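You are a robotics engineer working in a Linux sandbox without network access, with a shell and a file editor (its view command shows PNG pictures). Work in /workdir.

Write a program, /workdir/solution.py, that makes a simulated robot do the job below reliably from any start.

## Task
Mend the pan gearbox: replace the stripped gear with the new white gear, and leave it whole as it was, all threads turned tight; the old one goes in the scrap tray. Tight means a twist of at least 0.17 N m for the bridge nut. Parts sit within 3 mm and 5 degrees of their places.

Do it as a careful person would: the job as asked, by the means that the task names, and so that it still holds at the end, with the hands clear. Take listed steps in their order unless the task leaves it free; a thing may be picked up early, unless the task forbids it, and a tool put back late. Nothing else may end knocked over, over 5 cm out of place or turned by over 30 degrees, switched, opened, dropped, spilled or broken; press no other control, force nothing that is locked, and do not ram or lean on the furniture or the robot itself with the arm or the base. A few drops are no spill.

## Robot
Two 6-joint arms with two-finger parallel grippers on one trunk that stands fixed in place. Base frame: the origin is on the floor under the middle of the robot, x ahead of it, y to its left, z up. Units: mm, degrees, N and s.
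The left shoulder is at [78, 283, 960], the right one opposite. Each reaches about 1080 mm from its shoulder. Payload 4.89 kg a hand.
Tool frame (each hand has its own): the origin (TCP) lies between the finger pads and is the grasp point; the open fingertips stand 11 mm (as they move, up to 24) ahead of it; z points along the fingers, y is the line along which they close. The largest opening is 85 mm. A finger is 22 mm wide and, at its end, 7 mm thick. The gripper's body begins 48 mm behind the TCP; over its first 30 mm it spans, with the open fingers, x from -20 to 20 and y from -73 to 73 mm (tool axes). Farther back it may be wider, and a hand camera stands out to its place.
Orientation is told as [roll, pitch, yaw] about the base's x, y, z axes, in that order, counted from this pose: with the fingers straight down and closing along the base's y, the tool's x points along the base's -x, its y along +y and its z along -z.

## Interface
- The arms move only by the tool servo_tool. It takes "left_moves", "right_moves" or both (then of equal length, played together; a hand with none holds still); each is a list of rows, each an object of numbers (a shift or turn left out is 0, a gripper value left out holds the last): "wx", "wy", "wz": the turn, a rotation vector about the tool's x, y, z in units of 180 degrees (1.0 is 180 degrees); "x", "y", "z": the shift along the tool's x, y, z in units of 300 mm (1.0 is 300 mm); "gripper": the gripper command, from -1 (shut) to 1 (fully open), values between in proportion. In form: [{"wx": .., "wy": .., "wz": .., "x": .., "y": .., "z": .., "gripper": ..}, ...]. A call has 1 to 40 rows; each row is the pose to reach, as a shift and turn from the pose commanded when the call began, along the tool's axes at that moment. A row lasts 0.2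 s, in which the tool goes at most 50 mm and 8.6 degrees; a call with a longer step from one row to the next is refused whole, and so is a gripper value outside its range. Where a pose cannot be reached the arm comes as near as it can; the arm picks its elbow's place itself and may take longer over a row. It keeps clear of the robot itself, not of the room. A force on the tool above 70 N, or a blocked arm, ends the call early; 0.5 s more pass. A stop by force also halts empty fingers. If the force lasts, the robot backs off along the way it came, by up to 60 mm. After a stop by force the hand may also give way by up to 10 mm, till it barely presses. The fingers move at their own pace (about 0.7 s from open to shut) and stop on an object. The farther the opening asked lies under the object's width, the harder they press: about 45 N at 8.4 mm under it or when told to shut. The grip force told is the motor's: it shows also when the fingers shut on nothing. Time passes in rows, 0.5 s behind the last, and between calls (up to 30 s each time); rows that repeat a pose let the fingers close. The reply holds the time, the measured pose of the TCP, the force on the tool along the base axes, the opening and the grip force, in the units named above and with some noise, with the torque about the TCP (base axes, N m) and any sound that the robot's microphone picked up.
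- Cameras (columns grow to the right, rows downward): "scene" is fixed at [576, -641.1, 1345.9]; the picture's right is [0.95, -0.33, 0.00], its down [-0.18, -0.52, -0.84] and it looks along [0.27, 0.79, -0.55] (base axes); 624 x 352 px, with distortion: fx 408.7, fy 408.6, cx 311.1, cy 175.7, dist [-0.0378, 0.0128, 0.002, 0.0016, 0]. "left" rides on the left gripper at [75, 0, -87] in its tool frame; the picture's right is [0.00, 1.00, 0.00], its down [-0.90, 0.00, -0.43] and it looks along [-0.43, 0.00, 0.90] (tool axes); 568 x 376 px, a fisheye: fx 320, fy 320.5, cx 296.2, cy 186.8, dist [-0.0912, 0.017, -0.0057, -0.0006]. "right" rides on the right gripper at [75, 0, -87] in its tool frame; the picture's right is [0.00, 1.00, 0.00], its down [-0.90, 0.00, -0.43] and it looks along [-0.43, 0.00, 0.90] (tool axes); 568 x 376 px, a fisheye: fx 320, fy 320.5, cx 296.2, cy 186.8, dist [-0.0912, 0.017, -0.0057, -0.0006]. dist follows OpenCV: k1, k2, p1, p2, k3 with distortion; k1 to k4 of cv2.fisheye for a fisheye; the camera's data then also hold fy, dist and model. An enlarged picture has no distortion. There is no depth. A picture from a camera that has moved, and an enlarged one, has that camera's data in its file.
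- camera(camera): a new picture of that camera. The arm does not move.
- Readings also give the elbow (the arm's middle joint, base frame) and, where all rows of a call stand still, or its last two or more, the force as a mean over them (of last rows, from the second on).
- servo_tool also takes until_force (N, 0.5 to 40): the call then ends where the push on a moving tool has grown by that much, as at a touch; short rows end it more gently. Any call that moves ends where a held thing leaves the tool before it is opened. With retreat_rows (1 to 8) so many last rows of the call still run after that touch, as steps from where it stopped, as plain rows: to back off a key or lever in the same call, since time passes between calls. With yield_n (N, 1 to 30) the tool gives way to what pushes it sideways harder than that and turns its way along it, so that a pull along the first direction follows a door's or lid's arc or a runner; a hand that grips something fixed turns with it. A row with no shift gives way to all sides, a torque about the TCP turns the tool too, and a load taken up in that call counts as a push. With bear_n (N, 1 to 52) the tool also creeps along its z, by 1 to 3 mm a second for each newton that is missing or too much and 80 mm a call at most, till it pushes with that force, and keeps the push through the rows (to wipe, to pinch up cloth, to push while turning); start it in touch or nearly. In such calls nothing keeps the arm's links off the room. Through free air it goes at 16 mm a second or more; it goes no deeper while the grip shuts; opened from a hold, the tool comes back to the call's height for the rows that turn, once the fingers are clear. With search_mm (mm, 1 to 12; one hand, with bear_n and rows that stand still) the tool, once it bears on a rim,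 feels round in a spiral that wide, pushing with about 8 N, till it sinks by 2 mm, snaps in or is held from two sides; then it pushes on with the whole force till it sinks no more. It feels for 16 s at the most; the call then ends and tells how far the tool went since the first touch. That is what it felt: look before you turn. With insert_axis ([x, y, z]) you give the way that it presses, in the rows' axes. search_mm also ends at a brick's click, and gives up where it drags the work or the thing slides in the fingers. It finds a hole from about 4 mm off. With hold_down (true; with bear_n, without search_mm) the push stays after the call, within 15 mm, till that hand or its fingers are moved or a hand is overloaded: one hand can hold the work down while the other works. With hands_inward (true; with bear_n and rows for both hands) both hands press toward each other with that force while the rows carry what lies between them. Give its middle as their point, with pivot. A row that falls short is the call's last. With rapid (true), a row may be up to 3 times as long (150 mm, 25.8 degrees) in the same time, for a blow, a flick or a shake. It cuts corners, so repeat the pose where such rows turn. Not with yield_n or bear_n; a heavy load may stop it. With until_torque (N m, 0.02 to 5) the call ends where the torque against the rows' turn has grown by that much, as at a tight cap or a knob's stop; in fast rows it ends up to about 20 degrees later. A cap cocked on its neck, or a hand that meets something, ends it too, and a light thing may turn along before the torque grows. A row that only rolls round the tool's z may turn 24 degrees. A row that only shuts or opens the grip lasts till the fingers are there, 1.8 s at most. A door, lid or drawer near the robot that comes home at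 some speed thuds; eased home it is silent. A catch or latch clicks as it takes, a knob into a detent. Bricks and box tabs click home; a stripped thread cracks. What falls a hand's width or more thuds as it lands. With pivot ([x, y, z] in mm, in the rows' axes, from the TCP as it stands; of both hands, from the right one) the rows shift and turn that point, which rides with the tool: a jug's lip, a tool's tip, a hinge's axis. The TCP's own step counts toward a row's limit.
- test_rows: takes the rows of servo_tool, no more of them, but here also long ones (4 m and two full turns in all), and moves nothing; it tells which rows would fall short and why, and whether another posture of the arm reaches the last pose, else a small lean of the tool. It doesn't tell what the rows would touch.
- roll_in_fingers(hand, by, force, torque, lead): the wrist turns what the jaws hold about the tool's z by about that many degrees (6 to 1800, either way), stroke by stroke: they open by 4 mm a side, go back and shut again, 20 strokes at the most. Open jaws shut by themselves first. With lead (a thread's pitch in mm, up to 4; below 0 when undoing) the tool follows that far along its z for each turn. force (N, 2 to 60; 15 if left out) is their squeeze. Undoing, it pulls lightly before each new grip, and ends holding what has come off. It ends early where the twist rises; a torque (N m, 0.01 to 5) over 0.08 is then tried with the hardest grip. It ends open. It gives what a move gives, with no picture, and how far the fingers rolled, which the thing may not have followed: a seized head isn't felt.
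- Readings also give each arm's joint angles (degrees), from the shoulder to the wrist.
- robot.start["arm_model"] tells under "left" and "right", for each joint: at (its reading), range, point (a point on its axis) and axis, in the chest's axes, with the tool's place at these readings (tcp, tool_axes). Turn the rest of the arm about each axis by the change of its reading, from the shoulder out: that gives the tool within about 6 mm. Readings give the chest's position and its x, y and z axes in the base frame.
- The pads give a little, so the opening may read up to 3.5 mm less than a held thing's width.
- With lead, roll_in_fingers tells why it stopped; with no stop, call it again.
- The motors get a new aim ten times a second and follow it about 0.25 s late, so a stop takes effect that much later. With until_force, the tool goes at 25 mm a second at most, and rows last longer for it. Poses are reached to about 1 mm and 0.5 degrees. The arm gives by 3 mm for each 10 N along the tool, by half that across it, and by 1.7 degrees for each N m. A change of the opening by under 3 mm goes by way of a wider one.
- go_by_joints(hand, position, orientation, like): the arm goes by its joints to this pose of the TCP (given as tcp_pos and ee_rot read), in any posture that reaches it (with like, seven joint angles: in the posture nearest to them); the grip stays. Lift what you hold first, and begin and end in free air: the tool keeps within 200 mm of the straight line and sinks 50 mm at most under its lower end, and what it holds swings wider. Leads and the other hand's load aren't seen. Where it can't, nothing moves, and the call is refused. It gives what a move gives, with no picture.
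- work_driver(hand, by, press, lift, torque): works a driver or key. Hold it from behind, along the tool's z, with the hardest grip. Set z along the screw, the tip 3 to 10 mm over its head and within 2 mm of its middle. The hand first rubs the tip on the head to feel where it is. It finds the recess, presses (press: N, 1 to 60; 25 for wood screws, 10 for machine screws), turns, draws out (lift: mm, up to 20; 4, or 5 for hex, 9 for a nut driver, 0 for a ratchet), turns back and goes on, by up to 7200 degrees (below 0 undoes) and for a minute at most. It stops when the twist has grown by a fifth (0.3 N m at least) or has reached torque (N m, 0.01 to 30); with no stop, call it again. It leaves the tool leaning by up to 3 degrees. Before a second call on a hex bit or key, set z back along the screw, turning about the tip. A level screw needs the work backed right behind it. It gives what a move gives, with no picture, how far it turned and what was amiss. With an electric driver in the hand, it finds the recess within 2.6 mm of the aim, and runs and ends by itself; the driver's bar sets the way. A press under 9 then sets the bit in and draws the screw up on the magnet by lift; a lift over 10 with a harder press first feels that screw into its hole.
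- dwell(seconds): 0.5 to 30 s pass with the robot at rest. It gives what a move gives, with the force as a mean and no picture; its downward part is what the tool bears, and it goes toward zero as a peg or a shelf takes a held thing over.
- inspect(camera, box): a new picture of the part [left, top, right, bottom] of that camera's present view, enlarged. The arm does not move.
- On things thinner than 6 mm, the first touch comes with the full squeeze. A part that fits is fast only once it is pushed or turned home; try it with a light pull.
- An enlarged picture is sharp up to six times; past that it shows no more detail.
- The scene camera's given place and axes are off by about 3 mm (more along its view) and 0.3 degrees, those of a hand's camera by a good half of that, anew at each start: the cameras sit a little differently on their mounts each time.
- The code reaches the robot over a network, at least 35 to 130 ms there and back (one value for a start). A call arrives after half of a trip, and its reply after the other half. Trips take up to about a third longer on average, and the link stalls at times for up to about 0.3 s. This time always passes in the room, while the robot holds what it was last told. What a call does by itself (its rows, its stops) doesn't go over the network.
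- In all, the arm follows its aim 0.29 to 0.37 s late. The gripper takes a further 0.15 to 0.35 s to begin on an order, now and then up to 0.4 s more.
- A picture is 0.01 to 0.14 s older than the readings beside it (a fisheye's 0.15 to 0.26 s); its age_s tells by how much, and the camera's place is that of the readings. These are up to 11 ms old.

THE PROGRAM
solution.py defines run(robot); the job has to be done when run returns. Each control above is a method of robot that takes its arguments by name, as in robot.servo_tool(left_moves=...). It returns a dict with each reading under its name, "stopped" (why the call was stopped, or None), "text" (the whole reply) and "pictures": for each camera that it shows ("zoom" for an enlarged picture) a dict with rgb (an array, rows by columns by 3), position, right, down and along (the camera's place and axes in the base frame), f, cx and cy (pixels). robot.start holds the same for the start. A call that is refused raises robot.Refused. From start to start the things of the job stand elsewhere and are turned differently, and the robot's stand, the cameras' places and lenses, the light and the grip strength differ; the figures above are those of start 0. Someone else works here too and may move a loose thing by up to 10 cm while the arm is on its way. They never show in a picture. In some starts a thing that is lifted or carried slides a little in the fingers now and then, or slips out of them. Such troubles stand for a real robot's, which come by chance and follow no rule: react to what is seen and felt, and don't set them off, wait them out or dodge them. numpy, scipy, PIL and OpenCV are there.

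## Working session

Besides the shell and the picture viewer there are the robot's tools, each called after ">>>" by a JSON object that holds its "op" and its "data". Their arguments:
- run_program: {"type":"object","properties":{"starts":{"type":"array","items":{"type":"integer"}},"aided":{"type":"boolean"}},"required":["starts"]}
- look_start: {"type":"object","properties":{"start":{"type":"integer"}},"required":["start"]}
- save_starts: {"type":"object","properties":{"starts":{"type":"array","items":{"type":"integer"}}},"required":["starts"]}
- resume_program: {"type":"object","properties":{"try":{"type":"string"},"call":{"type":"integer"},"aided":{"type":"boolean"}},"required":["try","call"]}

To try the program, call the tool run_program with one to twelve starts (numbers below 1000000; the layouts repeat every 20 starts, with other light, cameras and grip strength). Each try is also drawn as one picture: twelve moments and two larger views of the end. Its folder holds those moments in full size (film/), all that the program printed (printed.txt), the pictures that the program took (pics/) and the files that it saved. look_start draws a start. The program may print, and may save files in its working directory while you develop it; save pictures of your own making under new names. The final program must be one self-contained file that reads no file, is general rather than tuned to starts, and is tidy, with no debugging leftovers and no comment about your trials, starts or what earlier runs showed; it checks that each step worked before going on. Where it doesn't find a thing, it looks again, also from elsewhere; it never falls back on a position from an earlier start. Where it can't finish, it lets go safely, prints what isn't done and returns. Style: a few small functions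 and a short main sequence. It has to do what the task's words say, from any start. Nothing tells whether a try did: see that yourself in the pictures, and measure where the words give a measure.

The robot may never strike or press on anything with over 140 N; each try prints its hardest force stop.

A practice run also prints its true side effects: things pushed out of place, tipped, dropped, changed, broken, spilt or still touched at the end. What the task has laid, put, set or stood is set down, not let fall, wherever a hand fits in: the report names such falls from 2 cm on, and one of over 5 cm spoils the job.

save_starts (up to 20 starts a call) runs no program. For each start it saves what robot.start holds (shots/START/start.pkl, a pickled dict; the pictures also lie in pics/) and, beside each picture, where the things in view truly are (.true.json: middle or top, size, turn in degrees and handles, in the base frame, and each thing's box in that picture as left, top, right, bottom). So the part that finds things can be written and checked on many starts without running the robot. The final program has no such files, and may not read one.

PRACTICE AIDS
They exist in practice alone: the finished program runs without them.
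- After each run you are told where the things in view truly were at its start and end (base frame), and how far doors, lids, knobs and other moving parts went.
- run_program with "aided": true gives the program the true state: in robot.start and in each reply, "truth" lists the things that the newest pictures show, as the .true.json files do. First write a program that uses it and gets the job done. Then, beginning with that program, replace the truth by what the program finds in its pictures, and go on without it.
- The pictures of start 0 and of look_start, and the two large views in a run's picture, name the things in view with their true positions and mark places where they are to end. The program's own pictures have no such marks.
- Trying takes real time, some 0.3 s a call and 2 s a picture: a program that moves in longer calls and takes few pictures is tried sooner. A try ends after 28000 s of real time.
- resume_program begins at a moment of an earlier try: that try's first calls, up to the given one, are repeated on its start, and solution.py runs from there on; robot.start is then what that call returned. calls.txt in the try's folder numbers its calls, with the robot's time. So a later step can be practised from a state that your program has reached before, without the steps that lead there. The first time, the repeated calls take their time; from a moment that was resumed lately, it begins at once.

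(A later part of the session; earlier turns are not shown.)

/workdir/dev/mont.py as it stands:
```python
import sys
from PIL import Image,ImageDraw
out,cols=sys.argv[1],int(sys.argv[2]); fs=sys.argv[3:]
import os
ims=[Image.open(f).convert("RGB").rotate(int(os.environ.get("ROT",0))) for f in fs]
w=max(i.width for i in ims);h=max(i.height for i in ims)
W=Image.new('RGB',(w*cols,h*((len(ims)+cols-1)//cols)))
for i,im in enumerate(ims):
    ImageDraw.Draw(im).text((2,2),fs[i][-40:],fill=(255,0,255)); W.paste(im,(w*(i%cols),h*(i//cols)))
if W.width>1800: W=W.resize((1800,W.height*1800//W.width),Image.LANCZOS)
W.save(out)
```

>>> {"op": "run_program", "data": {"starts": [1,2,4,5,7,8,9,12,13,15,16,19], "aided": true}}

```text
start 1: the program ran to its end; ended at 881 s after 478 calls; force stops 0; side effects: none; picture: runs/010_start1/film.png
truly, at the start (base frame, mm): gearbox frame middle [859.0, 157.0, 800.0], turned -89.0 degrees; white gear middle [918.0, -85.0, 758.0], turned 97.0 degrees; black gear middle [859.0, 160.0, 824.0], turned -89.0 degrees; output gear middle [859.0, 126.0, 838.0], turned -89.0 degrees; gearbox bridge middle [859.0, 157.0, 842.0], turned -89.0 degrees; bridge nut middle [857.0, 242.0, 851.0], turned -89.0 degrees; bridge nut middle [860.0, 72.0, 851.0], turned -89.0 degrees; turntable hub middle [859.0, 126.0, 853.0], turned -89.0 degrees; stripped gear middle [858.0, 193.0, 815.0], turned -89.0 degrees; scrap top [836.0, 363.0, 753.0], turned -80.0 degrees; scrap tray middle [836.0, 363.0, 759.0], turned -80.0 degrees
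truly, at the end (base frame, mm): gearbox frame middle [859.0, 157.0, 800.0], turned -89.0 degrees; white gear middle [858.0, 194.0, 815.0], turned 31.0 degrees; spacer collar middle [858.0, 194.0, 831.0], turned -85.0 degrees; black gear middle [859.0, 160.0, 824.0], turned -90.0 degrees; output gear middle [859.0, 126.0, 838.0], turned -89.0 degrees; gearbox bridge middle [859.0, 158.0, 842.0], turned -89.0 degrees; bridge nut middle [857.0, 242.0, 851.0], turned -36.0 degrees; bridge nut middle [860.0, 72.0, 851.0], turned -75.0 degrees; turntable hub middle [859.0, 126.0, 853.0], turned -89.0 degrees; stripped gear middle [836.0, 363.0, 762.0], turned -31.0 degrees; scrap top [836.0, 363.0, 753.0], turned -80.0 degrees; scrap tray middle [836.0, 363.0, 759.0], turned -80.0 degrees
calls 478 time 880.8

start 2: the program ran to its end; ended at 1011 s after 547 calls; force stops 0; side effects: none; picture: runs/010_start2/film.png
truly, at the start (base frame, mm): gearbox frame middle [849.0, -95.0, 800.0], turned -129.0 degrees; white gear middle [928.0, -284.0, 758.0], turned -6.0 degrees; black gear middle [851.0, -93.0, 824.0], turned -129.0 degrees; output gear middle [830.0, -119.0, 838.0], turned -129.0 degrees; gearbox bridge middle [849.0, -95.0, 842.0], turned -129.0 degrees; bridge nut middle [903.0, -29.0, 851.0], turned -129.0 degrees; bridge nut middle [796.0, -161.0, 851.0], turned -129.0 degrees; turntable hub middle [830.0, -119.0, 853.0], turned -129.0 degrees; stripped gear middle [872.0, -67.0, 815.0], turned -129.0 degrees; scrap top [806.0, 129.0, 753.0], turned 148.0 degrees; scrap tray middle [806.0, 129.0, 759.0], turned 148.0 degrees; gearbox project board middle [826.0, -43.0, 748.0], turned -92.0 degrees
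truly, at the end (base frame, mm): gearbox frame middle [849.0, -94.0, 800.0], turned -129.0 degrees; white gear middle [872.0, -66.0, 815.0], turned -9.0 degrees; black gear middle [851.0, -92.0, 824.0], turned -127.0 degrees; output gear middle [830.0, -118.0, 838.0], turned -129.0 degrees; gearbox bridge middle [849.0, -94.0, 842.0], turned -129.0 degrees; bridge nut middle [902.0, -28.0, 851.0], turned -71.0 degrees; bridge nut middle [796.0, -161.0, 851.0], turned -80.0 degrees; turntable hub middle [830.0, -118.0, 853.0], turned -129.0 degrees; stripped gear middle [806.0, 128.0, 762.0], turned -149.0 degrees; scrap top [806.0, 129.0, 753.0], turned 148.0 degrees
calls 547 time 1010.7

start 4: the program ran to its end; ended at 800 s after 428 calls; force stops 0; side effects: none; picture: runs/010_start4/film.png
truly, at the start (base frame, mm): gearbox frame middle [893.0, -181.0, 800.0], turned -108.0 degrees; white gear middle [873.0, -6.0, 758.0], turned -177.0 degrees; black gear middle [894.0, -178.0, 824.0], turned -108.0 degrees; output gear middle [883.0, -210.0, 838.0], turned -108.0 degrees; gearbox bridge middle [893.0, -181.0, 842.0], turned -108.0 degrees; bridge nut middle [920.0, -100.0, 851.0], turned -108.0 degrees; bridge nut middle [866.0, -262.0, 851.0], turned -108.0 degrees; turntable hub middle [883.0, -210.0, 853.0], turned -108.0 degrees; stripped gear middle [904.0, -146.0, 815.0], turned -108.0 degrees; scrap top [1018.0, 138.0, 753.0], turned -93.0 degrees
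truly, at the end (base frame, mm): gearbox frame middle [893.0, -180.0, 800.0], turned -108.0 degrees; white gear middle [904.0, -145.0, 815.0], turned -107.0 degrees; spacer collar middle [904.0, -145.0, 831.0], turned -107.0 degrees; black gear middle [1030.0, -263.0, 758.0], turned 166.0 degrees; output gear middle [850.0, 106.0, 763.0], turned 179.0 degrees; gearbox bridge middle [945.0, -326.0, 751.0], turned -180.0 degrees; bridge nut middle [923.0, -23.0, 756.0], turned -87.0 degrees; bridge nut middle [819.0, -92.0, 756.0], turned 171.0 degrees; turntable hub middle [814.0, -314.0, 757.0], turned -91.0 degrees; stripped gear middle [1017.0, 139.0, 762.0], turned -44.0 degrees; scrap top [1019.0, 138.0, 753.0], turned -93.0 degrees
154 carry bridge nut - it is not where it was
293 carry black gear - it is not where it was
394 carry black gear - it is not in the fingers
402 carry black gear - it is not where it was
426 carry black gear - it is not in the fingers
Stopped: the black gear does not get there: it is not where it was; it is not in the fingers; it is not where it was; it is not in the fingers. Not done: fit the black gear, fit the output gear, fit the bridge, fit the bridge nut, fit the bridge nut, fit the turntable hub.
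calls 428 time 799.8

start 5: the program ran to its end; ended at 518 s after 285 calls; force stops 0; side effects: none; picture: runs/010_start5/film.png
truly, at the start (base frame, mm): gearbox frame middle [876.0, 164.0, 800.0], turned -97.0 degrees; white gear middle [900.0, -69.0, 758.0], turned -95.0 degrees; black gear middle [876.0, 167.0, 824.0], turned -97.0 degrees; output gear middle [872.0, 134.0, 838.0], turned -97.0 degrees; gearbox bridge middle [876.0, 164.0, 842.0], turned -97.0 degrees; bridge nut middle [885.0, 249.0, 851.0], turned -97.0 degrees; bridge nut middle [866.0, 80.0, 851.0], turned -97.0 degrees; turntable hub middle [872.0, 134.0, 853.0], turned -97.0 degrees; stripped gear middle [880.0, 201.0, 815.0], turned -97.0 degrees; scrap top [924.0, 363.0, 753.0], turned -95.0 degrees; gearbox project board middle [837.0, 114.0, 748.0], turned -95.0 degrees
truly, at the end (base frame, mm): gearbox frame middle [875.0, 165.0, 800.0], turned -97.0 degrees; white gear middle [900.0, -69.0, 758.0], turned -95.0 degrees; spacer collar middle [736.0, 214.0, 756.0], turned -177.0 degrees; black gear middle [778.0, -8.0, 758.0], turned -148.0 degrees; output gear middle [850.0, -3.0, 763.0], turned 180.0 degrees; gearbox bridge middle [779.0, 304.0, 751.0], turned 90.0 degrees; bridge nut middle [832.0, 334.0, 756.0], turned 154.0 degrees; bridge nut middle [735.0, 34.0, 756.0], turned 164.0 degrees; turntable hub middle [747.0, 137.0, 757.0], turned -91.0 degrees; stripped gear middle [923.0, 363.0, 762.0], turned -149.0 degrees; scrap top [924.0, 363.0, 753.0], turned -95.0 degrees; gearbox project board middle [836.0, 115.0, 748.0], turned -95.0 degrees
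213 carry white gear - it is not where it was
227 carry white gear - it is not where it was
255 carry white gear - it is not in the fingers
263 carry white gear - it is not where it was
271 carry white gear - it is not where it was
279 carry white gear - it is not where it was
Stopped: the white gear does not get there: it is not where it was; it is not where it was; it is not in the fingers; it is not where it was; it is not where it was; it is not where it was. Not done: fit the white gear, fit the spacer collar, fit the black gear, fit the output gear, fit the bridge, fit the bridge nut, fit the bridge nut, fit the turntable hub.
calls 285 time 517.7

start 7: the program ran to its end; ended at 740 s after 431 calls; force stops 0; side effects: none; picture: runs/010_start7/film.png
truly, at the start (base frame, mm): gearbox frame middle [828.0, -63.0, 800.0], turned -59.0 degrees; white gear middle [861.0, -300.0, 758.0], turned 54.0 degrees; black gear middle [826.0, -61.0, 824.0], turned -59.0 degrees; output gear middle [843.0, -90.0, 838.0], turned -59.0 degrees; gearbox bridge middle [828.0, -63.0, 842.0], turned -59.0 degrees; bridge nut middle [784.0, 10.0, 851.0], turned -59.0 degrees; bridge nut middle [871.0, -136.0, 851.0], turned -59.0 degrees; turntable hub middle [843.0, -90.0, 853.0], turned -59.0 degrees; stripped gear middle [809.0, -32.0, 815.0], turned -59.0 degrees; scrap top [827.0, 130.0, 753.0], turned -162.0 degrees; gearbox project board middle [836.0, -30.0, 748.0], turned -89.0 degrees
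truly, at the end (base frame, mm): gearbox frame middle [827.0, -63.0, 800.0], turned -59.0 degrees; white gear middle [809.0, -31.0, 815.0], turned 3.0 degrees; spacer collar middle [809.0, -31.0, 831.0], turned -58.0 degrees; black gear middle [738.0, -315.0, 758.0], turned -41.0 degrees; output gear middle [934.0, -267.0, 763.0], turned 1.0 degrees; gearbox bridge middle [773.0, -213.0, 751.0], turned -75.0 degrees; bridge nut middle [736.0, 76.0, 756.0], turned 138.0 degrees; bridge nut middle [869.0, -229.0, 756.0], turned -148.0 degrees; turntable hub middle [917.0, -200.0, 757.0], turned -56.0 degrees; stripped gear middle [827.0, 132.0, 762.0], turned -31.0 degrees; scrap top [827.0, 130.0, 753.0], turned -162.0 degrees
290 carry black gear - it is not in the fingers
333 carry black gear - it is not where it was
341 carry black gear - it is not where it was
375 carry black gear - it is not where it was
430 recover black gear - the black gear is nowhere to be seen
Stopped: the black gear is nowhere to be seen. Not done: fit the black gear, fit the output gear, fit the bridge, fit the bridge nut, fit the bridge nut, fit the turntable hub.
calls 431 time 739.9

start 8: the program ran to its end; ended at 776 s after 441 calls; force stops 0; side effects: none; picture: runs/010_start8/film.png
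truly, at the start (base frame, mm): gearbox frame middle [848.0, -97.0, 800.0], turned -99.0 degrees; white gear middle [961.0, -289.0, 758.0], turned 34.0 degrees; black gear middle [849.0, -95.0, 824.0], turned -99.0 degrees; output gear middle [844.0, -128.0, 838.0], turned -99.0 degrees; gearbox bridge middle [848.0, -97.0, 842.0], turned -99.0 degrees; bridge nut middle [861.0, -13.0, 851.0], turned -99.0 degrees; bridge nut middle [836.0, -181.0, 851.0], turned -99.0 degrees; turntable hub middle [844.0, -128.0, 853.0], turned -99.0 degrees; stripped gear middle [854.0, -61.0, 815.0], turned -99.0 degrees; scrap top [859.0, 127.0, 753.0], turned -40.0 degrees; scrap tray middle [859.0, 127.0, 759.0], turned -40.0 degrees
truly, at the end (base frame, mm): gearbox frame middle [848.0, -97.0, 800.0], turned -98.0 degrees; white gear middle [854.0, -60.0, 815.0], turned 82.0 degrees; black gear middle [849.0, -94.0, 824.0], turned -99.0 degrees; output gear middle [844.0, -127.0, 838.0], turned -98.0 degrees; gearbox bridge middle [848.0, -97.0, 842.0], turned -98.0 degrees; bridge nut middle [861.0, -13.0, 851.0], turned -107.0 degrees; bridge nut middle [836.0, -181.0, 851.0], turned -99.0 degrees; turntable hub middle [844.0, -127.0, 853.0], turned -98.0 degrees; stripped gear middle [858.0, 128.0, 762.0], turned -119.0 degrees; scrap top [859.0, 127.0, 753.0], turned -40.0 degrees
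calls 441 time 776.2

start 9: the program ran to its end; ended at 483 s after 259 calls; force stops 0; side effects: none; picture: runs/010_start9/film.png
truly, at the start (base frame, mm): gearbox frame middle [861.0, 21.0, 800.0], turned -87.0 degrees; white gear middle [922.0, -137.0, 758.0], turned 76.0 degrees; black gear middle [861.0, 24.0, 824.0], turned -87.0 degrees; output gear middle [862.0, -10.0, 838.0], turned -87.0 degrees; gearbox bridge middle [861.0, 21.0, 842.0], turned -87.0 degrees; bridge nut middle [857.0, 106.0, 851.0], turned -87.0 degrees; bridge nut middle [865.0, -64.0, 851.0], turned -87.0 degrees; turntable hub middle [862.0, -10.0, 853.0], turned -87.0 degrees; stripped gear middle [859.0, 58.0, 815.0], turned -87.0 degrees; scrap top [878.0, 301.0, 753.0], turned -92.0 degrees; scrap tray middle [878.0, 301.0, 759.0], turned -92.0 degrees
truly, at the end (base frame, mm): gearbox frame middle [861.0, 21.0, 800.0], turned -87.0 degrees; white gear middle [922.0, -137.0, 758.0], turned 76.0 degrees; spacer collar middle [843.0, 190.0, 756.0], turned -15.0 degrees; black gear middle [898.0, 190.0, 758.0], turned -31.0 degrees; output gear middle [796.0, -146.0, 763.0], turned -2.0 degrees; gearbox bridge middle [742.0, -98.0, 751.0], turned 75.0 degrees; bridge nut middle [802.0, 232.0, 756.0], turned 173.0 degrees; bridge nut middle [855.0, -146.0, 756.0], turned 148.0 degrees; turntable hub middle [736.0, 40.0, 757.0], turned -90.0 degrees; stripped gear middle [880.0, 302.0, 762.0], turned -31.0 degrees; scrap top [879.0, 301.0, 753.0], turned -92.0 degrees
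222 carry white gear - it is not where it was
229 carry white gear - the arm was stopped on its way
237 carry white gear - it is not where it was
238 recover white gear - the arm was stopped on its way
245 carry white gear - the arm was stopped on its way
246 recover white gear - the arm was stopped on its way
253 carry white gear - the arm was stopped on its way
Stopped: the white gear does not get there: it is not where it was; the arm was stopped on its way; it is not where it was; the arm was stopped on its way; the arm was stopped on its way; the arm was stopped on its way; the arm was stopped on its way. Not done: fit the white gear, fit the spacer collar, fit the black gear, fit the output gear, fit the bridge, fit the bridge nut, fit the bridge nut, fit the turntable hub.
calls 259 time 482.8

start 12: the program ran to its end; ended at 750 s after 376 calls; force stops 0; side effects: none; picture: runs/010_start12/film.png
truly, at the start (base frame, mm): gearbox frame middle [882.0, 69.0, 800.0], turned -86.0 degrees; white gear middle [934.0, -256.0, 758.0], turned 167.0 degrees; black gear middle [882.0, 71.0, 824.0], turned -86.0 degrees; output gear middle [884.0, 38.0, 838.0], turned -86.0 degrees; gearbox bridge middle [882.0, 69.0, 842.0], turned -86.0 degrees; bridge nut middle [876.0, 153.0, 851.0], turned -86.0 degrees; bridge nut middle [888.0, -16.0, 851.0], turned -86.0 degrees; turntable hub middle [884.0, 38.0, 853.0], turned -86.0 degrees; stripped gear middle [879.0, 105.0, 815.0], turned -86.0 degrees; scrap top [881.0, 254.0, 753.0], turned -91.0 degrees; gearbox project board middle [814.0, -1.0, 748.0], turned -91.0 degrees
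truly, at the end (base frame, mm): gearbox frame middle [882.0, 68.0, 800.0], turned -86.0 degrees; white gear middle [934.0, -256.0, 758.0], turned 167.0 degrees; spacer collar middle [724.0, 106.0, 756.0], turned -15.0 degrees; black gear middle [754.0, -109.0, 758.0], turned -30.0 degrees; output gear middle [826.0, -98.0, 763.0], turned 0.0 degrees; gearbox bridge middle [760.0, 142.0, 751.0], turned -75.0 degrees; bridge nut middle [796.0, 227.0, 756.0], turned -155.0 degrees; bridge nut middle [880.0, -155.0, 756.0], turned -105.0 degrees; turntable hub middle [764.0, 10.0, 757.0], turned -90.0 degrees; stripped gear middle [881.0, 254.0, 762.0], turned -33.0 degrees; scrap top [881.0, 254.0, 753.0], turned -91.0 degrees; gearbox project board middle [814.0, -1.0, 748.0], turned -90.0 degrees
314 carry white gear - it is not where it was
324 carry white gear - it is not where it was
375 recover white gear - the white gear is nowhere to be seen
Stopped: the white gear is nowhere to be seen. Not done: fit the white gear, fit the spacer collar, fit the black gear, fit the output gear, fit the bridge, fit the bridge nut, fit the bridge nut, fit the turntable hub.
calls 376 time 750.1

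start 13: the program ran to its end; ended at 793 s after 448 calls; force stops 0; side effects: none; picture: runs/010_start13/film.png
truly, at the start (base frame, mm): gearbox frame middle [831.0, -29.0, 800.0], turned -119.0 degrees; white gear middle [993.0, -168.0, 754.0], turned 92.0 degrees; spacer collar middle [848.0, 3.0, 831.0], turned -119.0 degrees; black gear middle [832.0, -26.0, 824.0], turned -119.0 degrees; output gear middle [816.0, -56.0, 838.0], turned -119.0 degrees; gearbox bridge middle [831.0, -29.0, 842.0], turned -119.0 degrees; bridge nut middle [872.0, 46.0, 851.0], turned -119.0 degrees; bridge nut middle [790.0, -103.0, 851.0], turned -119.0 degrees; turntable hub middle [816.0, -56.0, 853.0], turned -119.0 degrees; stripped gear middle [848.0, 3.0, 815.0], turned -119.0 degrees; scrap top [906.0, 262.0, 753.0], turned -93.0 degrees; scrap tray middle [906.0, 262.0, 759.0], turned -93.0 degrees
truly, at the end (base frame, mm): gearbox frame middle [831.0, -28.0, 800.0], turned -118.0 degrees; white gear middle [848.0, 5.0, 815.0], turned 121.0 degrees; black gear middle [832.0, -25.0, 824.0], turned -118.0 degrees; output gear middle [816.0, -55.0, 838.0], turned -118.0 degrees; gearbox bridge middle [830.0, -27.0, 842.0], turned -118.0 degrees; bridge nut middle [871.0, 47.0, 851.0], turned -103.0 degrees; bridge nut middle [790.0, -103.0, 851.0], turned -97.0 degrees; turntable hub middle [816.0, -55.0, 853.0], turned -120.0 degrees; stripped gear middle [907.0, 263.0, 762.0], turned -150.0 degrees; scrap top [907.0, 262.0, 753.0], turned -93.0 degrees
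calls 448 time 793.1

start 15: the program ran to its end; ended at 756 s after 380 calls; force stops 0; side effects: none; picture: runs/010_start15/film.png
truly, at the start (base frame, mm): gearbox frame middle [860.0, -62.0, 800.0], turned -120.0 degrees; white gear middle [919.0, -279.0, 758.0], turned 14.0 degrees; black gear middle [861.0, -60.0, 824.0], turned -120.0 degrees; output gear middle [844.0, -89.0, 838.0], turned -120.0 degrees; gearbox bridge middle [860.0, -62.0, 842.0], turned -120.0 degrees; bridge nut middle [903.0, 11.0, 851.0], turned -120.0 degrees; bridge nut middle [817.0, -136.0, 851.0], turned -120.0 degrees; turntable hub middle [844.0, -89.0, 853.0], turned -120.0 degrees; stripped gear middle [878.0, -31.0, 815.0], turned -120.0 degrees; scrap top [836.0, 149.0, 753.0], turned 57.0 degrees; scrap tray middle [836.0, 149.0, 759.0], turned 57.0 degrees
truly, at the end (base frame, mm): gearbox frame middle [860.0, -62.0, 800.0], turned -120.0 degrees; white gear middle [919.0, -279.0, 758.0], turned 14.0 degrees; spacer collar middle [899.0, 105.0, 756.0], turned -146.0 degrees; black gear middle [784.0, -302.0, 758.0], turned -150.0 degrees; output gear middle [728.0, -247.0, 763.0], turned -180.0 degrees; gearbox bridge middle [783.0, -211.0, 751.0], turned 135.0 degrees; bridge nut middle [735.0, 93.0, 756.0], turned -147.0 degrees; bridge nut middle [892.0, -224.0, 756.0], turned 151.0 degrees; turntable hub middle [921.0, -182.0, 757.0], turned -119.0 degrees; stripped gear middle [837.0, 149.0, 762.0], turned -148.0 degrees; scrap top [836.0, 149.0, 753.0], turned 57.0 degrees
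334 carry white gear - it is not where it was
342 carry white gear - it is not where it was
350 carry white gear - it is not where it was
358 carry white gear - it is not where it was
366 carry white gear - it is not where it was
374 carry white gear - it is not where it was
Stopped: the white gear does not get there: it is not where it was; it is not where it was; it is not where it was; it is not where it was; it is not where it was; it is not where it was. Not done: fit the white gear, fit the spacer collar, fit the black gear, fit the output gear, fit the bridge, fit the bridge nut, fit the bridge nut, fit the turntable hub.
calls 380 time 756.4

start 16: the program ran to its end; ended at 839 s after 480 calls; force stops 0; side effects: none; picture: runs/010_start16/film.png
truly, at the start (base frame, mm): gearbox frame middle [804.0, 78.0, 800.0], turned -91.0 degrees; white gear middle [843.0, -142.0, 758.0], turned -26.0 degrees; black gear middle [804.0, 81.0, 824.0], turned -91.0 degrees; output gear middle [804.0, 47.0, 838.0], turned -91.0 degrees; gearbox bridge middle [804.0, 78.0, 842.0], turned -91.0 degrees; bridge nut middle [806.0, 163.0, 851.0], turned -91.0 degrees; bridge nut middle [803.0, -7.0, 851.0], turned -91.0 degrees; turntable hub middle [804.0, 47.0, 853.0], turned -91.0 degrees; stripped gear middle [805.0, 114.0, 815.0], turned -91.0 degrees; scrap top [867.0, 278.0, 753.0], turned -89.0 degrees
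truly, at the end (base frame, mm): gearbox frame middle [804.0, 78.0, 800.0], turned -91.0 degrees; white gear middle [805.0, 114.0, 815.0], turned -87.0 degrees; spacer collar middle [805.0, 114.0, 831.0], turned -85.0 degrees; black gear middle [805.0, 81.0, 824.0], turned -90.0 degrees; output gear middle [804.0, 48.0, 838.0], turned -90.0 degrees; gearbox bridge middle [804.0, 78.0, 842.0], turned -91.0 degrees; bridge nut middle [806.0, 163.0, 851.0], turned -49.0 degrees; bridge nut middle [803.0, -7.0, 851.0], turned -136.0 degrees; turntable hub middle [804.0, 48.0, 853.0], turned -91.0 degrees; stripped gear middle [863.0, 280.0, 762.0], turned -150.0 degrees; scrap top [867.0, 278.0, 753.0], turned -89.0 degrees
calls 480 time 838.9

start 19: the program ran to its end; ended at 846 s after 479 calls; force stops 0; side effects: none; picture: runs/010_start19/film.png
truly, at the start (base frame, mm): gearbox frame middle [868.0, 177.0, 800.0], turned -69.0 degrees; white gear middle [920.0, -113.0, 758.0], turned -128.0 degrees; black gear middle [867.0, 180.0, 824.0], turned -69.0 degrees; output gear middle [879.0, 148.0, 838.0], turned -69.0 degrees; gearbox bridge middle [868.0, 177.0, 842.0], turned -69.0 degrees; bridge nut middle [838.0, 257.0, 851.0], turned -69.0 degrees; bridge nut middle [898.0, 98.0, 851.0], turned -69.0 degrees; turntable hub middle [879.0, 148.0, 853.0], turned -69.0 degrees; stripped gear middle [855.0, 212.0, 815.0], turned -69.0 degrees; scrap top [930.0, 370.0, 753.0], turned -95.0 degrees
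truly, at the end (base frame, mm): gearbox frame middle [868.0, 178.0, 800.0], turned -69.0 degrees; white gear middle [856.0, 212.0, 815.0], turned 170.0 degrees; spacer collar middle [856.0, 212.0, 831.0], turned -71.0 degrees; black gear middle [868.0, 181.0, 824.0], turned -70.0 degrees; output gear middle [879.0, 149.0, 838.0], turned -70.0 degrees; gearbox bridge middle [868.0, 179.0, 842.0], turned -70.0 degrees; bridge nut middle [839.0, 257.0, 851.0], turned -20.0 degrees; bridge nut middle [898.0, 98.0, 851.0], turned -47.0 degrees; turntable hub middle [879.0, 149.0, 853.0], turned -70.0 degrees; stripped gear middle [929.0, 372.0, 762.0], turned -31.0 degrees; scrap top [930.0, 370.0, 753.0], turned -95.0 degrees
calls 479 time 845.5
```

```bash
cd /workdir; for n in 5 9 12 15; do echo "-- $n"; grep -E "white gear" runs/010_start$n/log.txt | grep -E "examine [0-9]|confirm|route" | cut -c1-190 | head -7; done; for n in 4 7; do echo "-- $n"; grep -E "black gear" runs/010_start$n/log.txt | grep -E "examine [0-9]|confirm|route" | cut -c1-190 | head -10; done
```

```text
-- 5
  examine 19 white gear score 0.92 [922.3 430.5 753.   89.9 -12.6 159.7] err [ 21.  490.6  -5.1] yaw 14.7 truetilt 0 3.9s
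= route white gear [922.3 430.5 753.   89.9 -12.6 159.7] -> [832.  418.  749.    0.    0.  257.7] left [  0.  45. -98.] [  0. -30.   0.]
  refit 213 confirm<pick_up white gear score 0.08 [915.8 443.3 753.   89.9 -12.6 127.1] moved [-6.5 12.8] err [ 14.5 503.4  -5.1] yaw -17.9 truetilt 0
  examine 220 white gear score 0.36 [692.9 335.1 727.1  15.8  89.9 439.1] err [-198.3  402.5  -31.1] yaw -5.9 truetilt 0 3.4s
  examine 224 white gear score 0.64 [959.2 339.3 765.9   8.5  87.8 331.5] err [ 68.2 407.4   8.2] yaw 6.5 truetilt 0 3.5s
= route white gear [959.2 339.3 765.9   8.5  87.8 331.5] -> [832. 418. 749.   0.   0. 337.] left [  0.  -15.   -5.5] [  0. -30.   0.]
  refit 227 confirm<pick_up white gear score 0.22 [965.3 344.6 765.9   8.5  87.8 330.2] moved [6.1 5.4] err [ 74.3 412.8   8.2] yaw 5.2 truetilt 0
-- 9
  examine 29 white gear score 0.67 [887.4 355.2 742.  104.3  10.   47.7] err [-33.8 483.5 -18.3] yaw -28.3 truetilt 0 3.8s
= route white gear [887.4 355.2 742.  104.3  10.   47.7] -> [778.  346.  749.    0.    0.   42.2] left [  0.  -30.   95.5] [ 0. 60. 90.]
  refit 222 confirm<pick_up white gear score 0.18 [879.3 368.1 742.  104.3  10.   46. ] moved [-8.  12.9] err [-41.8 496.4 -18.3] yaw -30.0 truetilt 0
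  examine 227 white gear score 0.68 [ 883.6  359.5  733.9 -102.5    5.8  146.1] err [-37.9 505.3 -26.1] yaw 10.1 truetilt 0 3.6s
= route white gear [ 883.6  359.5  733.9 -102.5    5.8  146.1] -> [778.  346.  749.    0.    0.  329.4] left [  0.  -30.  -93.2] [ 0. 60. 90.]
  examine 234 white gear score 0.71 [ 881.1  359.4  731.  -102.     8.1  145.5] err [-40.2 505.2 -29. ] yaw 9.5 truetilt 0 3.4s
= route white gear [ 881.1  359.4  731.  -102.     8.1  145.5] -> [778.  346.  749.    0.    0.  330.1] left [  0.  -30.  -94.5] [ 0. 60. 90.]
-- 12
  examine 24 white gear score 0.40 [ 938.  -267.7  728.8    4.4   67.5  -11.6] err [ 12.3 -12.3 -25.7] yaw 1.4 truetilt 0 3.4s
  examine 29 white gear score 0.57 [919.3 235.5 737.5   1.7  51.  118.5] err [ -7.7 491.2 -14.8] yaw 11.5 truetilt 0 3.8s
  examine 36 white gear score 0.46 [ 917.1 -354.6  756.2  -91.5   10.6  169.8] err [-15.9 -89.7  -2.1] yaw 2.8 truetilt 0 3.5s
  examine 41 white gear score 0.56 [ 929.2  235.9  735.9   -6.2 -127.6  264.3] err [-11.9 492.3 -27.6] yaw -22.7 truetilt 0 3.4s
  examine 47 white gear score 0.56 [ 887.2  310.9  755.9 -113.8    0.8   25.5] err [-46.7 575.1  -5.8] yaw -21.5 truetilt 0 4.1s
  examine 51 white gear score 0.76 [883.5 313.  762.6  87.1   2.3 173.5] err [-50.2 560.    5.1] yaw 6.5 truetilt 0 3.4s
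= route white gear [883.5 313.  762.6  87.1   2.3 173.5] -> [784. 298. 749.   0.   0. 262.] left [  0.   45.  -88.5] [  0. -30.   0.]
-- 15
  examine 42 white gear score 0.39 [ 943.9 -383.8  735.2   98.2    2.6  324.2] err [  25.2 -113.8  -24.1] yaw 10.2 truetilt 0 3.3s
  examine 46 white gear score 0.52 [ 978.2 -321.   746.9   -2.1 -117.1  291.2] err [ 51.2 -41.9 -15.2] yaw -22.8 truetilt 0 4.0s
  examine 52 white gear score 0.56 [ 682.3 -340.3  733.6   -2.3  -88.3 -138.5] err [-245.7  -61.1  -24.1] yaw 27.5 truetilt 0 3.4s
  examine 57 white gear score 0.59 [866.7 185.1 746.3 -50.1  25.7 328.1] err [-48.9 470.7  -6.7] yaw 14.1 truetilt 0 3.6s
  examine 65 white gear score 0.44 [962.3 309.2 763.2 -87.9   2.8 363.7] err [ 43.6 597.2   5.5] yaw -10.3 truetilt 0 3.5s
  examine 69 white gear score 0.61 [860.7 184.5 769.7 -70.2  42.6 157.6] err [-53.7 471.1  12.9] yaw 23.6 truetilt 0 3.3s
= route white gear [860.7 184.5 769.7 -70.2  42.6 157.6] -> [886.  244.  749.    0.    0.  353.9] left [   0.   -30.  -121.3] [ 0. 45. 75.]
-- 4
= route black gear [ 893.4 -178.1  815.     0.     0.  -108.3] -> [1030. -266.  749.    0.    0. -135.] right [  0.  -30.   56.7] [  0. -30.  30.]
  refit 194 confirm<pick_up black gear score 1.09 [ 893.2 -177.7  815.     0.     0.  -108.3] moved [-0.2  0.4] err [0.2 0.3 0. ] yaw -0.3 truetilt 0
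  refit 206 confirm<carry black gear score 1.04 [1029.8 -265.9  749.     0.     0.  -134.1] moved [-0.2  0.1] err [-0.2  0.1  0. ] yaw 0.9 truetilt 0
= route black gear [1029.8 -265.9  749.     0.     0.  -134.1] -> [1030. -266.  749.    0.    0. -135.] right [  0.  -30.   30.9] [  0. -30.  30.]
  refit 278 confirm<pick_up black gear score 1.04 [1029.8 -266.   749.     0.     0.  -134.4] moved [ 0.1 -0.1] err [-0.2 -0.   0. ] yaw 0.6 truetilt 0
  refit 289 confirm<carry black gear score 1.06 [1030.5 -265.6  749.     0.     0.  -135.2] moved [0.5 0.4] err [-0.5  0.4  0. ] yaw 0.8 truetilt 0
= route black gear [1030.5 -265.6  749.     0.     0.  -135.2] -> [1030. -266.  749.    0.    0. -135.] right [  0.  -30.   29.8] [  0. -30.  30.]
  refit 293 confirm<pick_up black gear score 0.15 [1015.2 -259.   749.     0.     0.  -166.7] moved [-15.3   6.6] err [  8.2 -88.    0. ] yaw 25.3 truetilt 0
  examine 298 black gear score 0.28 [1061.7 -256.   761.7    2.1   42.9  193.9] err [ 60.8 -85.3  10.3] yaw 25.9 truetilt 0 2.9s
  examine 304 black gear score 1.10 [1006.6 -170.5  749.     0.     0.   228.7] err [-0.4  0.5  0. ] yaw 0.7 truetilt 0 2.4s
-- 7
= route black gear [825.8 -60.  815.    0.    0.  -59.4] -> [ 736. -314.  749.    0.    0.  -30.] right [  0.    0.  -29.4] [0. 0. 0.]
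  refit 174 confirm<pick_up black gear score 1.09 [825.6 -60.  815.    0.    0.  -59.9] moved [-0.2 -0. ] err [-0.4 -0.   0. ] yaw -0.9 truetilt 0
  refit 190 confirm<carry black gear score 0.94 [ 736.4 -312.8  749.     0.     0.   -30.7] moved [0.4 1.2] err [-0.6  0.2  0. ] yaw -0.7 truetilt 0
= route black gear [ 736.4 -312.8  749.     0.     0.   -30.7] -> [825.7 -60.  815.    0.    0.  -59.4] right [ 0.   0.  -0.7] [  0.    0.  -29.4]
  refit 285 confirm<pick_up black gear score 0.92 [ 736.4 -312.8  749.     0.     0.   -30.8] moved [-0.   0.1] err [-0.6  0.2  0. ] yaw -0.8 truetilt 0
  examine 294 black gear score 0.58 [ 755.8 -308.7  747.5    6.6 -107.6   53.7] err [  9.2   5.8 -13.3] yaw -25.3 truetilt 0 3.5s
  examine 300 black gear score 0.56 [ 746.4 -309.4  745.6    4.4  -99.5  202.8] err [ -0.4   5.2 -13.9] yaw 3.8 truetilt 0 3.5s
  examine 304 black gear score 0.45 [ 744.2 -186.3  762.9  -21.3   86.8  202.9] err [ 14.9 130.8   5. ] yaw 3.9 truetilt 0 3.4s
  examine 310 black gear score 0.55 [ 809.4 -271.1  746.1   26.1 -114.7  151.5] err [ 63.6  42.1 -16.1] yaw 12.5 truetilt 0 3.2s
  examine 314 black gear score 0.52 [ 752.7 -214.6  760.6  -19.8   85.9 -153.7] err [ 23.5 102.4   2.9] yaw 7.3 truetilt 0 2.9s
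```

```bash
cd /workdir; for n in 5 9 12 15; do echo "-- $n"; grep -E "examine [0-9]|candidate|calibrate" runs/010_start$n/log.txt | cut -c1-150 | head -$([ $n = 15 ] && echo 16 || echo 9); done; sed -n '/285 confirm/,/examine 294/p' runs/010_start7/log.txt | cut -c1-250; ls runs/010_start7/pics | grep png | sed -n '40,52p' | tr '\n' ' '; ROT=180 python dev/mont.py /tmp/m.png 4 runs/010_start12/pics/02[24]_zoom.png runs/010_start15/pics/04[02]_zoom.png runs/010_start7/pics/29[24]_zoom.png runs/010_start5/pics/01[79]_zoom.png
```

```text
-- 5
  calibrate left [ 73.3   0.4 -85.9] 0.9863351878553334
  calibrate right [ 74.1  -0.8 -89.3] 1.019372845640277
  candidate 6 turntable hub [875.7 134.4 842.4   5.8 -21.5  58.1] err [ 0.8 -0.4 -3.2] yaw 20.1 truetilt 0 2.2s
  examine 11 turntable hub score 0.70 [872.4 134.2 845.    0.    0.  128.2] err [0.4 0.2 0. ] yaw 0.2 truetilt 0 2.4s
  candidate 11 scrap tray [923.3 362.7 749.    0.    0.   84.7] err [-0.7 -0.3  0. ] yaw -0.3 truetilt 0 1.9s
  examine 15 scrap tray score 1.34 [923.1 364.1 749.    0.    0.   84.8] err [-0.9  1.1  0. ] yaw -0.2 truetilt 0 0.5s
  candidate 15 white gear [ 928.1  432.6  747.3  -24.6   -1.5 -132.5] err [ 27.9 505.4  -2.5] yaw 22.5 truetilt 0 2.7s
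  examine 19 white gear score 0.92 [922.3 430.5 753.   89.9 -12.6 159.7] err [ 21.  490.6  -5.1] yaw 14.7 truetilt 0 3.9s
  candidate 216 white gear [681.3 341.6 747.3  -9.1   6.3 159.5] err [-217.7  412.    -1.9] yaw 14.5 truetilt 0 1.7s
-- 9
  calibrate left [ 73.7   0.1 -88. ] 1.0383769875705833
  calibrate right [ 75.8   1.4 -87.6] 0.9924447843343904
  candidate 6 turntable hub [862.5 -11.3 845.   -1.   -7.3 -85.9] err [-0.5 -1.2 -0.1] yaw 1.1 truetilt 0 2.1s
  examine 11 turntable hub score 0.58 [862.4  -9.7 845.    0.    0.   92.6] err [0.4 0.3 0. ] yaw -0.4 truetilt 0 2.3s
  candidate 11 turntable hub [ 849.8  -19.3  847.6   -0.3    2.8 -165. ] err [-11.9  -9.2   2.6] yaw 12.0 truetilt 0 2.2s
  examine 15 turntable hub score 0.55 [862.8  -9.6 845.    0.    0.   92.8] err [0.8 0.4 0. ] yaw -0.2 truetilt 0 2.5s
  candidate 17 turntable hub [850.1  -2.8 846.4  -1.4   7.4 154.7] err [-10.9   7.4   1.3] yaw 16.7 truetilt 0 1.0s
  examine 21 turntable hub score 0.72 [862.5  -9.6 845.    0.    0.  182.9] err [0.5 0.4 0. ] yaw -0.1 truetilt 0 2.4s
  candidate 21 scrap tray [874.4 298.3 749.    0.    0.   87.7] err [-3.6 -2.7  0. ] yaw -0.3 truetilt 0 1.8s
-- 12
  calibrate left [ 76.5   1.9 -88.1] 1.020870850817992
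  calibrate right [ 75.3   1.7 -88.4] 1.0087861164961711
  candidate 6 turntable hub [884.2  36.7 844.1   1.8  -4.  -37.8] err [-0.4 -1.6 -1. ] yaw 3.2 truetilt 0 1.5s
  examine 11 turntable hub score 0.59 [884.3  37.7 845.    0.    0.   94.5] err [ 0.3 -0.3  0. ] yaw 0.5 truetilt 0 1.6s
  candidate 11 turntable hub [870.5  30.3 849.3  10.6   6.6 -87.3] err [-12.6  -9.1   4.1] yaw -1.3 truetilt 0 1.4s
  examine 15 turntable hub score 0.71 [884.3  37.5 845.    0.    0.  139.1] err [ 0.3 -0.5  0. ] yaw 0.1 truetilt 0 2.3s
  candidate 15 scrap tray [875.8 252.7 749.    0.    0.  -93.5] err [-5.2 -1.3  0. ] yaw -2.5 truetilt 0 1.4s
  examine 19 scrap tray score 1.38 [880.3 254.1 749.    0.    0.  -90.4] err [-0.7  0.1  0. ] yaw 0.6 truetilt 0 0.4s
  candidate 19 white gear [ 932.7 -258.4  747.3   -1.8   -0.4  -14.4] err [-1.4 -2.2 -1.7] yaw -1.4 truetilt 0 2.9s
-- 15
  calibrate left [ 74.7   0.4 -86.6] 0.989918850436069
  calibrate right [ 75.8   0.8 -87.6] 1.0227593148108756
  candidate 6 turntable hub [843.4 -89.8 845.1   1.4  -7.1 -50.6] err [-1.6 -1.   0. ] yaw -20.6 truetilt 0 1.3s
  examine 11 turntable hub score 0.44 [844.1 -89.5 845.    0.    0.  105. ] err [ 0.1 -0.5  0. ] yaw 0.0 truetilt 0 1.7s
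  candidate 11 turntable hub [832.5 -78.9 847.9   2.7   6.1   4.2] err [-10.6   9.7   2.9] yaw -10.8 truetilt 0 1.8s
  examine 15 turntable hub score 0.48 [844.1 -89.2 845.    0.    0.  150. ] err [ 0.1 -0.2  0. ] yaw 0.0 truetilt 0 2.2s
  candidate 17 turntable hub [828.6 -93.4 846.7 -17.1  23.5 -19.6] err [-12.2  -2.1   0.7] yaw 10.4 truetilt 0 1.0s
  examine 21 turntable hub score 0.49 [843.8 -89.4 845.    0.    0.  104.9] err [-0.2 -0.4  0. ] yaw -0.1 truetilt 0 2.2s
  candidate 21 turntable hub [817.1 -67.4 845.9  -7.4   4.  139.3] err [-26.3  22.6   0.8] yaw -10.7 truetilt 0 1.0s
  examine 25 turntable hub score 0.26 [827.9 -76.9 832.6  31.2  54.1 202.2] err [-10.    8.5 -16.7] yaw 7.2 truetilt 0 2.2s
  candidate 28 turntable hub [843.9 -89.2 844.3  -0.4  -0.1  15.1] err [-0.1 -0.2 -0.7] yaw 0.1 truetilt 0 1.1s
  examine 32 turntable hub score 0.80 [843.8 -89.  846.    0.    0.9 104.6] err [-0.  0.  1.] yaw -0.4 truetilt 0 2.5s
  candidate 32 scrap tray [835.3 147.8 749.    0.    0.   57. ] err [-0.7 -1.2  0. ] yaw -0.0 truetilt 0 1.7s
  examine 37 scrap tray score 1.17 [835.3 148.8 749.    0.    0.   57.4] err [-0.7 -0.2  0. ] yaw 0.4 truetilt 0 0.5s
  candidate 37 white gear [ 939.2 -372.7  748.9   28.5   -5.7   38.6] err [ 19.3 -98.   -1.2] yaw 24.6 truetilt 0 3.2s
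  examine 42 white gear score 0.39 [ 943.9 -383.8  735.2   98.2    2.6  324.2] err [  25.2 -113.8  -24.1] yaw 10.2 truetilt 0 3.3s
  refit 285 confirm<pick_up black gear score 0.92 [ 736.4 -312.8  749.     0.     0.   -30.8] moved [-0.   0.1] err [-0.6  0.2  0. ] yaw -0.8 truetilt 0
   286 476.8 r pick_up<carry r2 [ 738.  -313.6  803.7    0.2    0.    -0.5] F [-0.2 -0.5 -0.2] Tz -0.04 o 31.0 0.1 right joints allow a turn about the tool's z of: [170.0, -170.0]
   287 477.8 r settle<pick_up r2 [ 736.7 -313.   804.    -0.3   -0.1   -0.5] F [-0.1 -0.3  0. ] Tz 0.0 o 31.0 0.0 right joints allow a turn about the tool's z of: [170.0, -170.0]
   288 479.7 r feel<pick_up r6 [ 736.7 -313.1  781.9   -0.3   -0.1   -0.5] F [-1.  -0.5  0.6] Tz 0.0 o 31.0 0.0 right joints allow a turn about the tool's z of: [170.0, -170.0]
   289 481.0 r shut<pick_up r1 [ 736.8 -313.1  782.1   -0.3   -0.1   -0.5] F [0.  0.  0.4] Tz -0.01 o 16.5 44.8 right joints allow a turn about the tool's z of: [170.0, -170.0]
   290 482.2 r rise<pick_up r3 [ 737.7 -315.   910.1   -0.3   -0.2   -0.5] F [-0.3 -0.3 -0.7] Tz -0.03 o 0.0 36.2 right joints allow a turn about the tool's z of: [170.0, -170.0]
!! MISHAP carry Mishap('it is not in the fingers')
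   291 483.9 r view<examine r5 [ 765.8 -368.1  969.9   -0.1  -10.     0.1] F [ 0.   0.3 -0.4] Tz 0.0 o 84.9 0.1 right joints allow a turn about the tool's z of: [180.0, -160.0]
   293 485.9 r view<examine r6 [ 766.5 -258.2  971.9   -0.1  -10.     0.1] F [ 0.4  0.3 -0.5] Tz 0.02 o 84.9 0.1 right joints allow a turn about the tool's z of: [170.0, -170.0]
  refit 294 examine<search black gear score 0.12 [ 764.9 -303.6  749.     0.     0.    64.5] moved [9.1 5. ] err [26.9 11.4  0. ] yaw -14.5 truetilt 0
  examine 294 black gear score 0.58 [ 755.8 -308.7  747.5    6.6 -107.6   53.7] err [  9.2   5.8 -13.3] yaw -25.3 truetilt 0 3.5s
339_right.png 342_zoom.png 344_zoom.png 346_zoom.png 348_zoom.png 350_right.png 352_zoom.png 354_zoom.png 357_zoom.png 359_zoom.png 361_right.png 363_zoom.png 365_zoom.png Traceback (most recent call last):
  File "/workdir/dev/mont.py", line 5, in <module>
    ims=[Image.open(f).convert("RGB").rotate(int(os.environ.get("ROT",0))) for f in fs]
         ~~~~~~~~~~^^^
    fp = builtins.open(filename, "rb")
FileNotFoundError: [Errno 2] No such file or directory: 'runs/010_start12/pics/02[24]_zoom.png'
```

View /tmp/m.png

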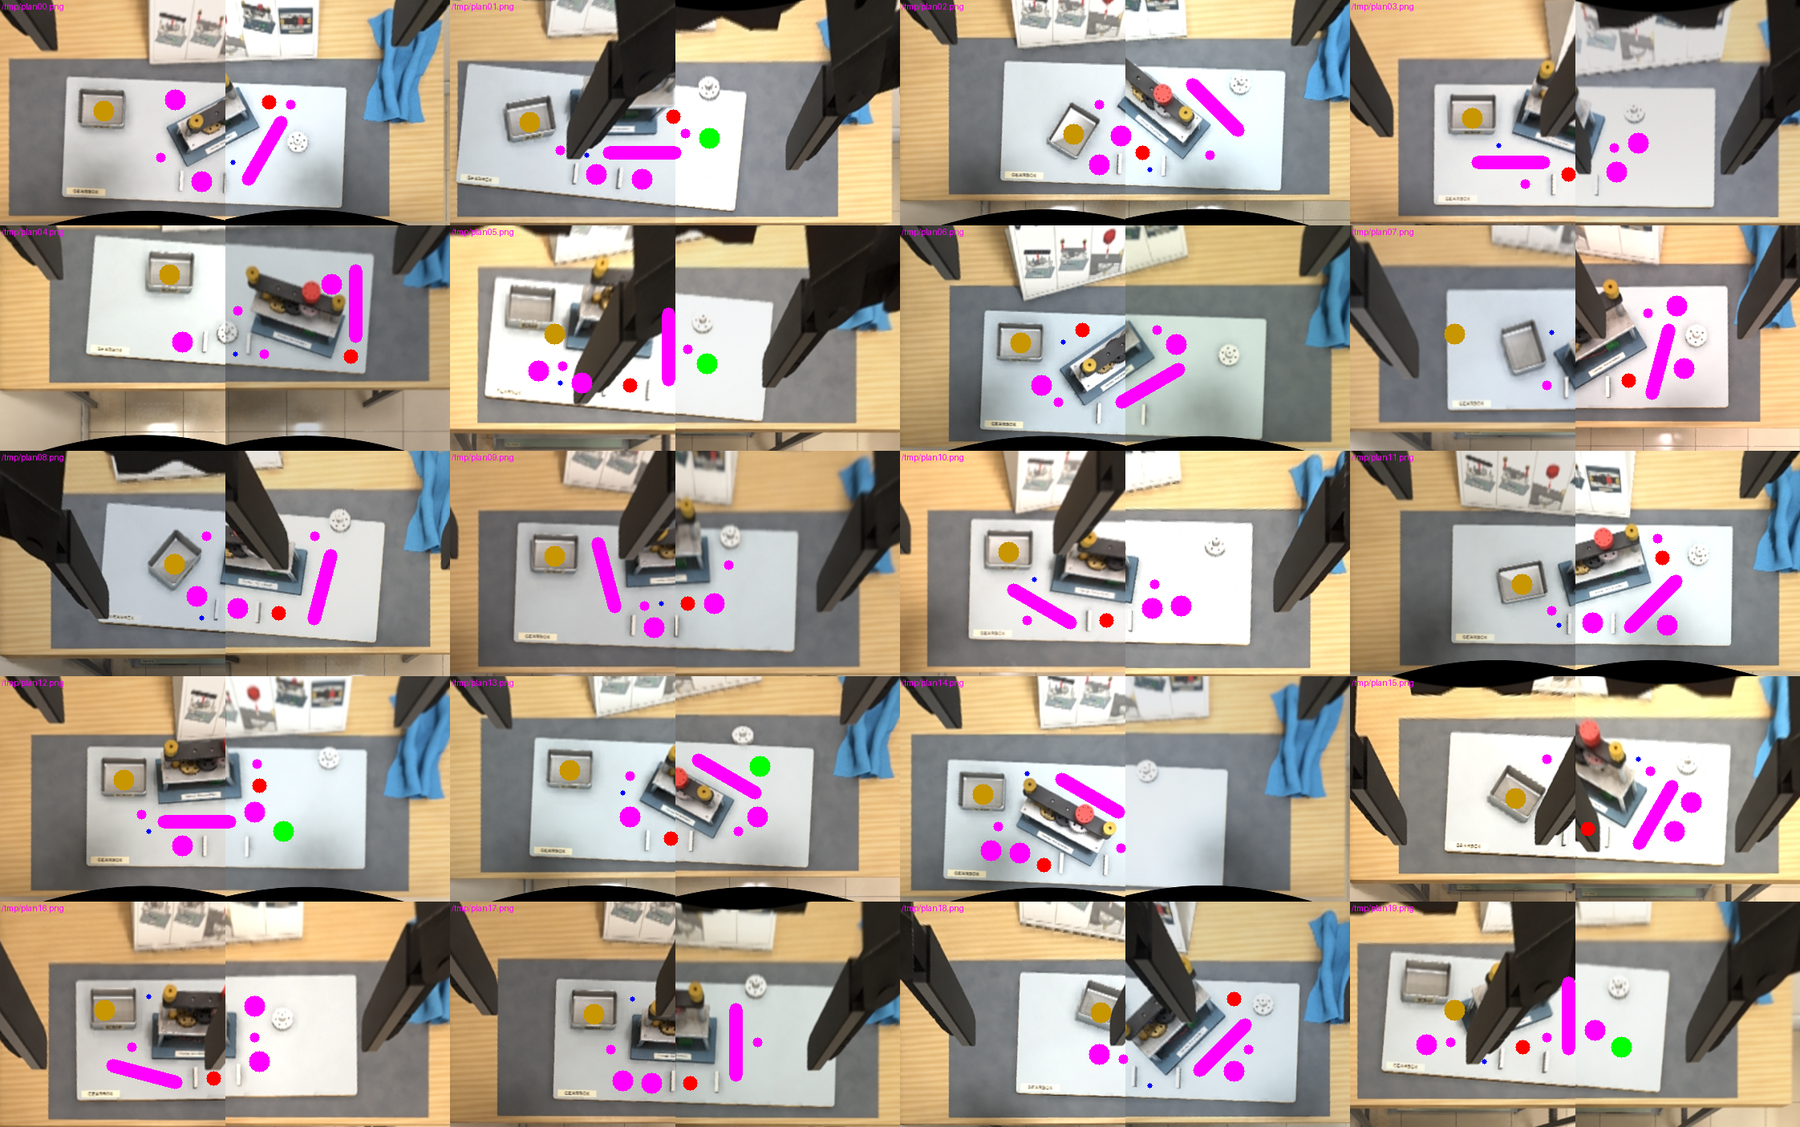

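```bash
cd /workdir; rm -f /tmp/m.png; for n in 1 5 7 12 15; do echo $n $(ls runs/010_start$n/pics | grep png | cut -c1-3 | tr '\n' ' '); done; ls -la runs/010_start7; du -sh runs/010_start7/pics; df -h . | tail -1
```

```text
1 000 000 000 002 003 006 007 011 013 016 018 022 025 030 046 051 108 113 162 167 181 186 199 203 217 221 234 239 253 258 263 282 288 297 306 310 320 325 329 337 346 351 359 365 370 377 382 386 396 437 441 454 502 506 519 530
5 000 000 000 002 003 006 007 011 013 016 018 021 023 027 041 046 100 105 155 159 173 177 190 195 208 212 227 231 242 248 252 255 257 259 262 264 267 269 271 273 276 278 281 300 302 305 308 311 314 317 319 322 326 328
7 000 000 000 002 003 005 006 011 013 016 018 022 025 029 051 056 112 117 168 172 186 191 205 209 226 231 249 254 265 270 276 291 303 308 316 324 328 335 337 339 342 344 346 348 350 352 354 357 359 361 363 365 367 369 372 374 376 379 382 384 387 391 393 395 397 399 401 403 405 407 410 412 414 416 418 420 423 426 428 431 433 435 437 439 441 443 445 447 449 452 454 456 458 460 462 464 466 468 470 473 475 477 479 481
12 000 000 000 002 003 005 007 011 013 016 018 021 023 027 030 034 037 040 044 046 050 053 056 059 061 064 066 070 087 093 190 195 247 251 270 274 290 294 311 315 333 337 349 355 359 362 364 366 369 373 375 377 379 381 383 385 387 389 392 394 396 398 400 402 404 406 408 411 413 415 417 419 421 423
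15 000 000 000 002 003 006 007 011 013 016 018 021 023 026 029 031 035 038 040 043 047 051 054 057 059 062 065 067 070 074 078 082 084 087 089 094 108 112 161 166 281 285 300 304 316 320 336 341 358 362 371 376 381 384 386 389 392 394 398 401 403 406 409 411 414 418 420 423 426 428
total 2280
drwxr-xr-x  4 agent agent    4096 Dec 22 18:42 .
drwxr-xr-x 39 agent agent    4096 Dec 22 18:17 ..
-rw-r--r--  1 agent agent    9417 Jan  1  1970 calls.txt
-rw-r--r--  1 agent agent  585823 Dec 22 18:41 dev.pkl
drwxr-xr-x  2 agent agent    4096 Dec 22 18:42 film
-rw-r--r--  1 agent agent 1569898 Jan  1  1970 film.png
-rw-r--r--  1 agent agent   77174 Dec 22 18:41 log.txt
drwxr-xr-x  2 agent agent   12288 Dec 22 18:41 pics
-rw-r--r--  1 agent agent     446 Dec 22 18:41 printed.txt
-rw-r--r--  1 agent agent   46809 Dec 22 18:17 solution.py
34M	runs/010_start7/pics
/dev/vda        252G  2.1G   80G   3% /
```

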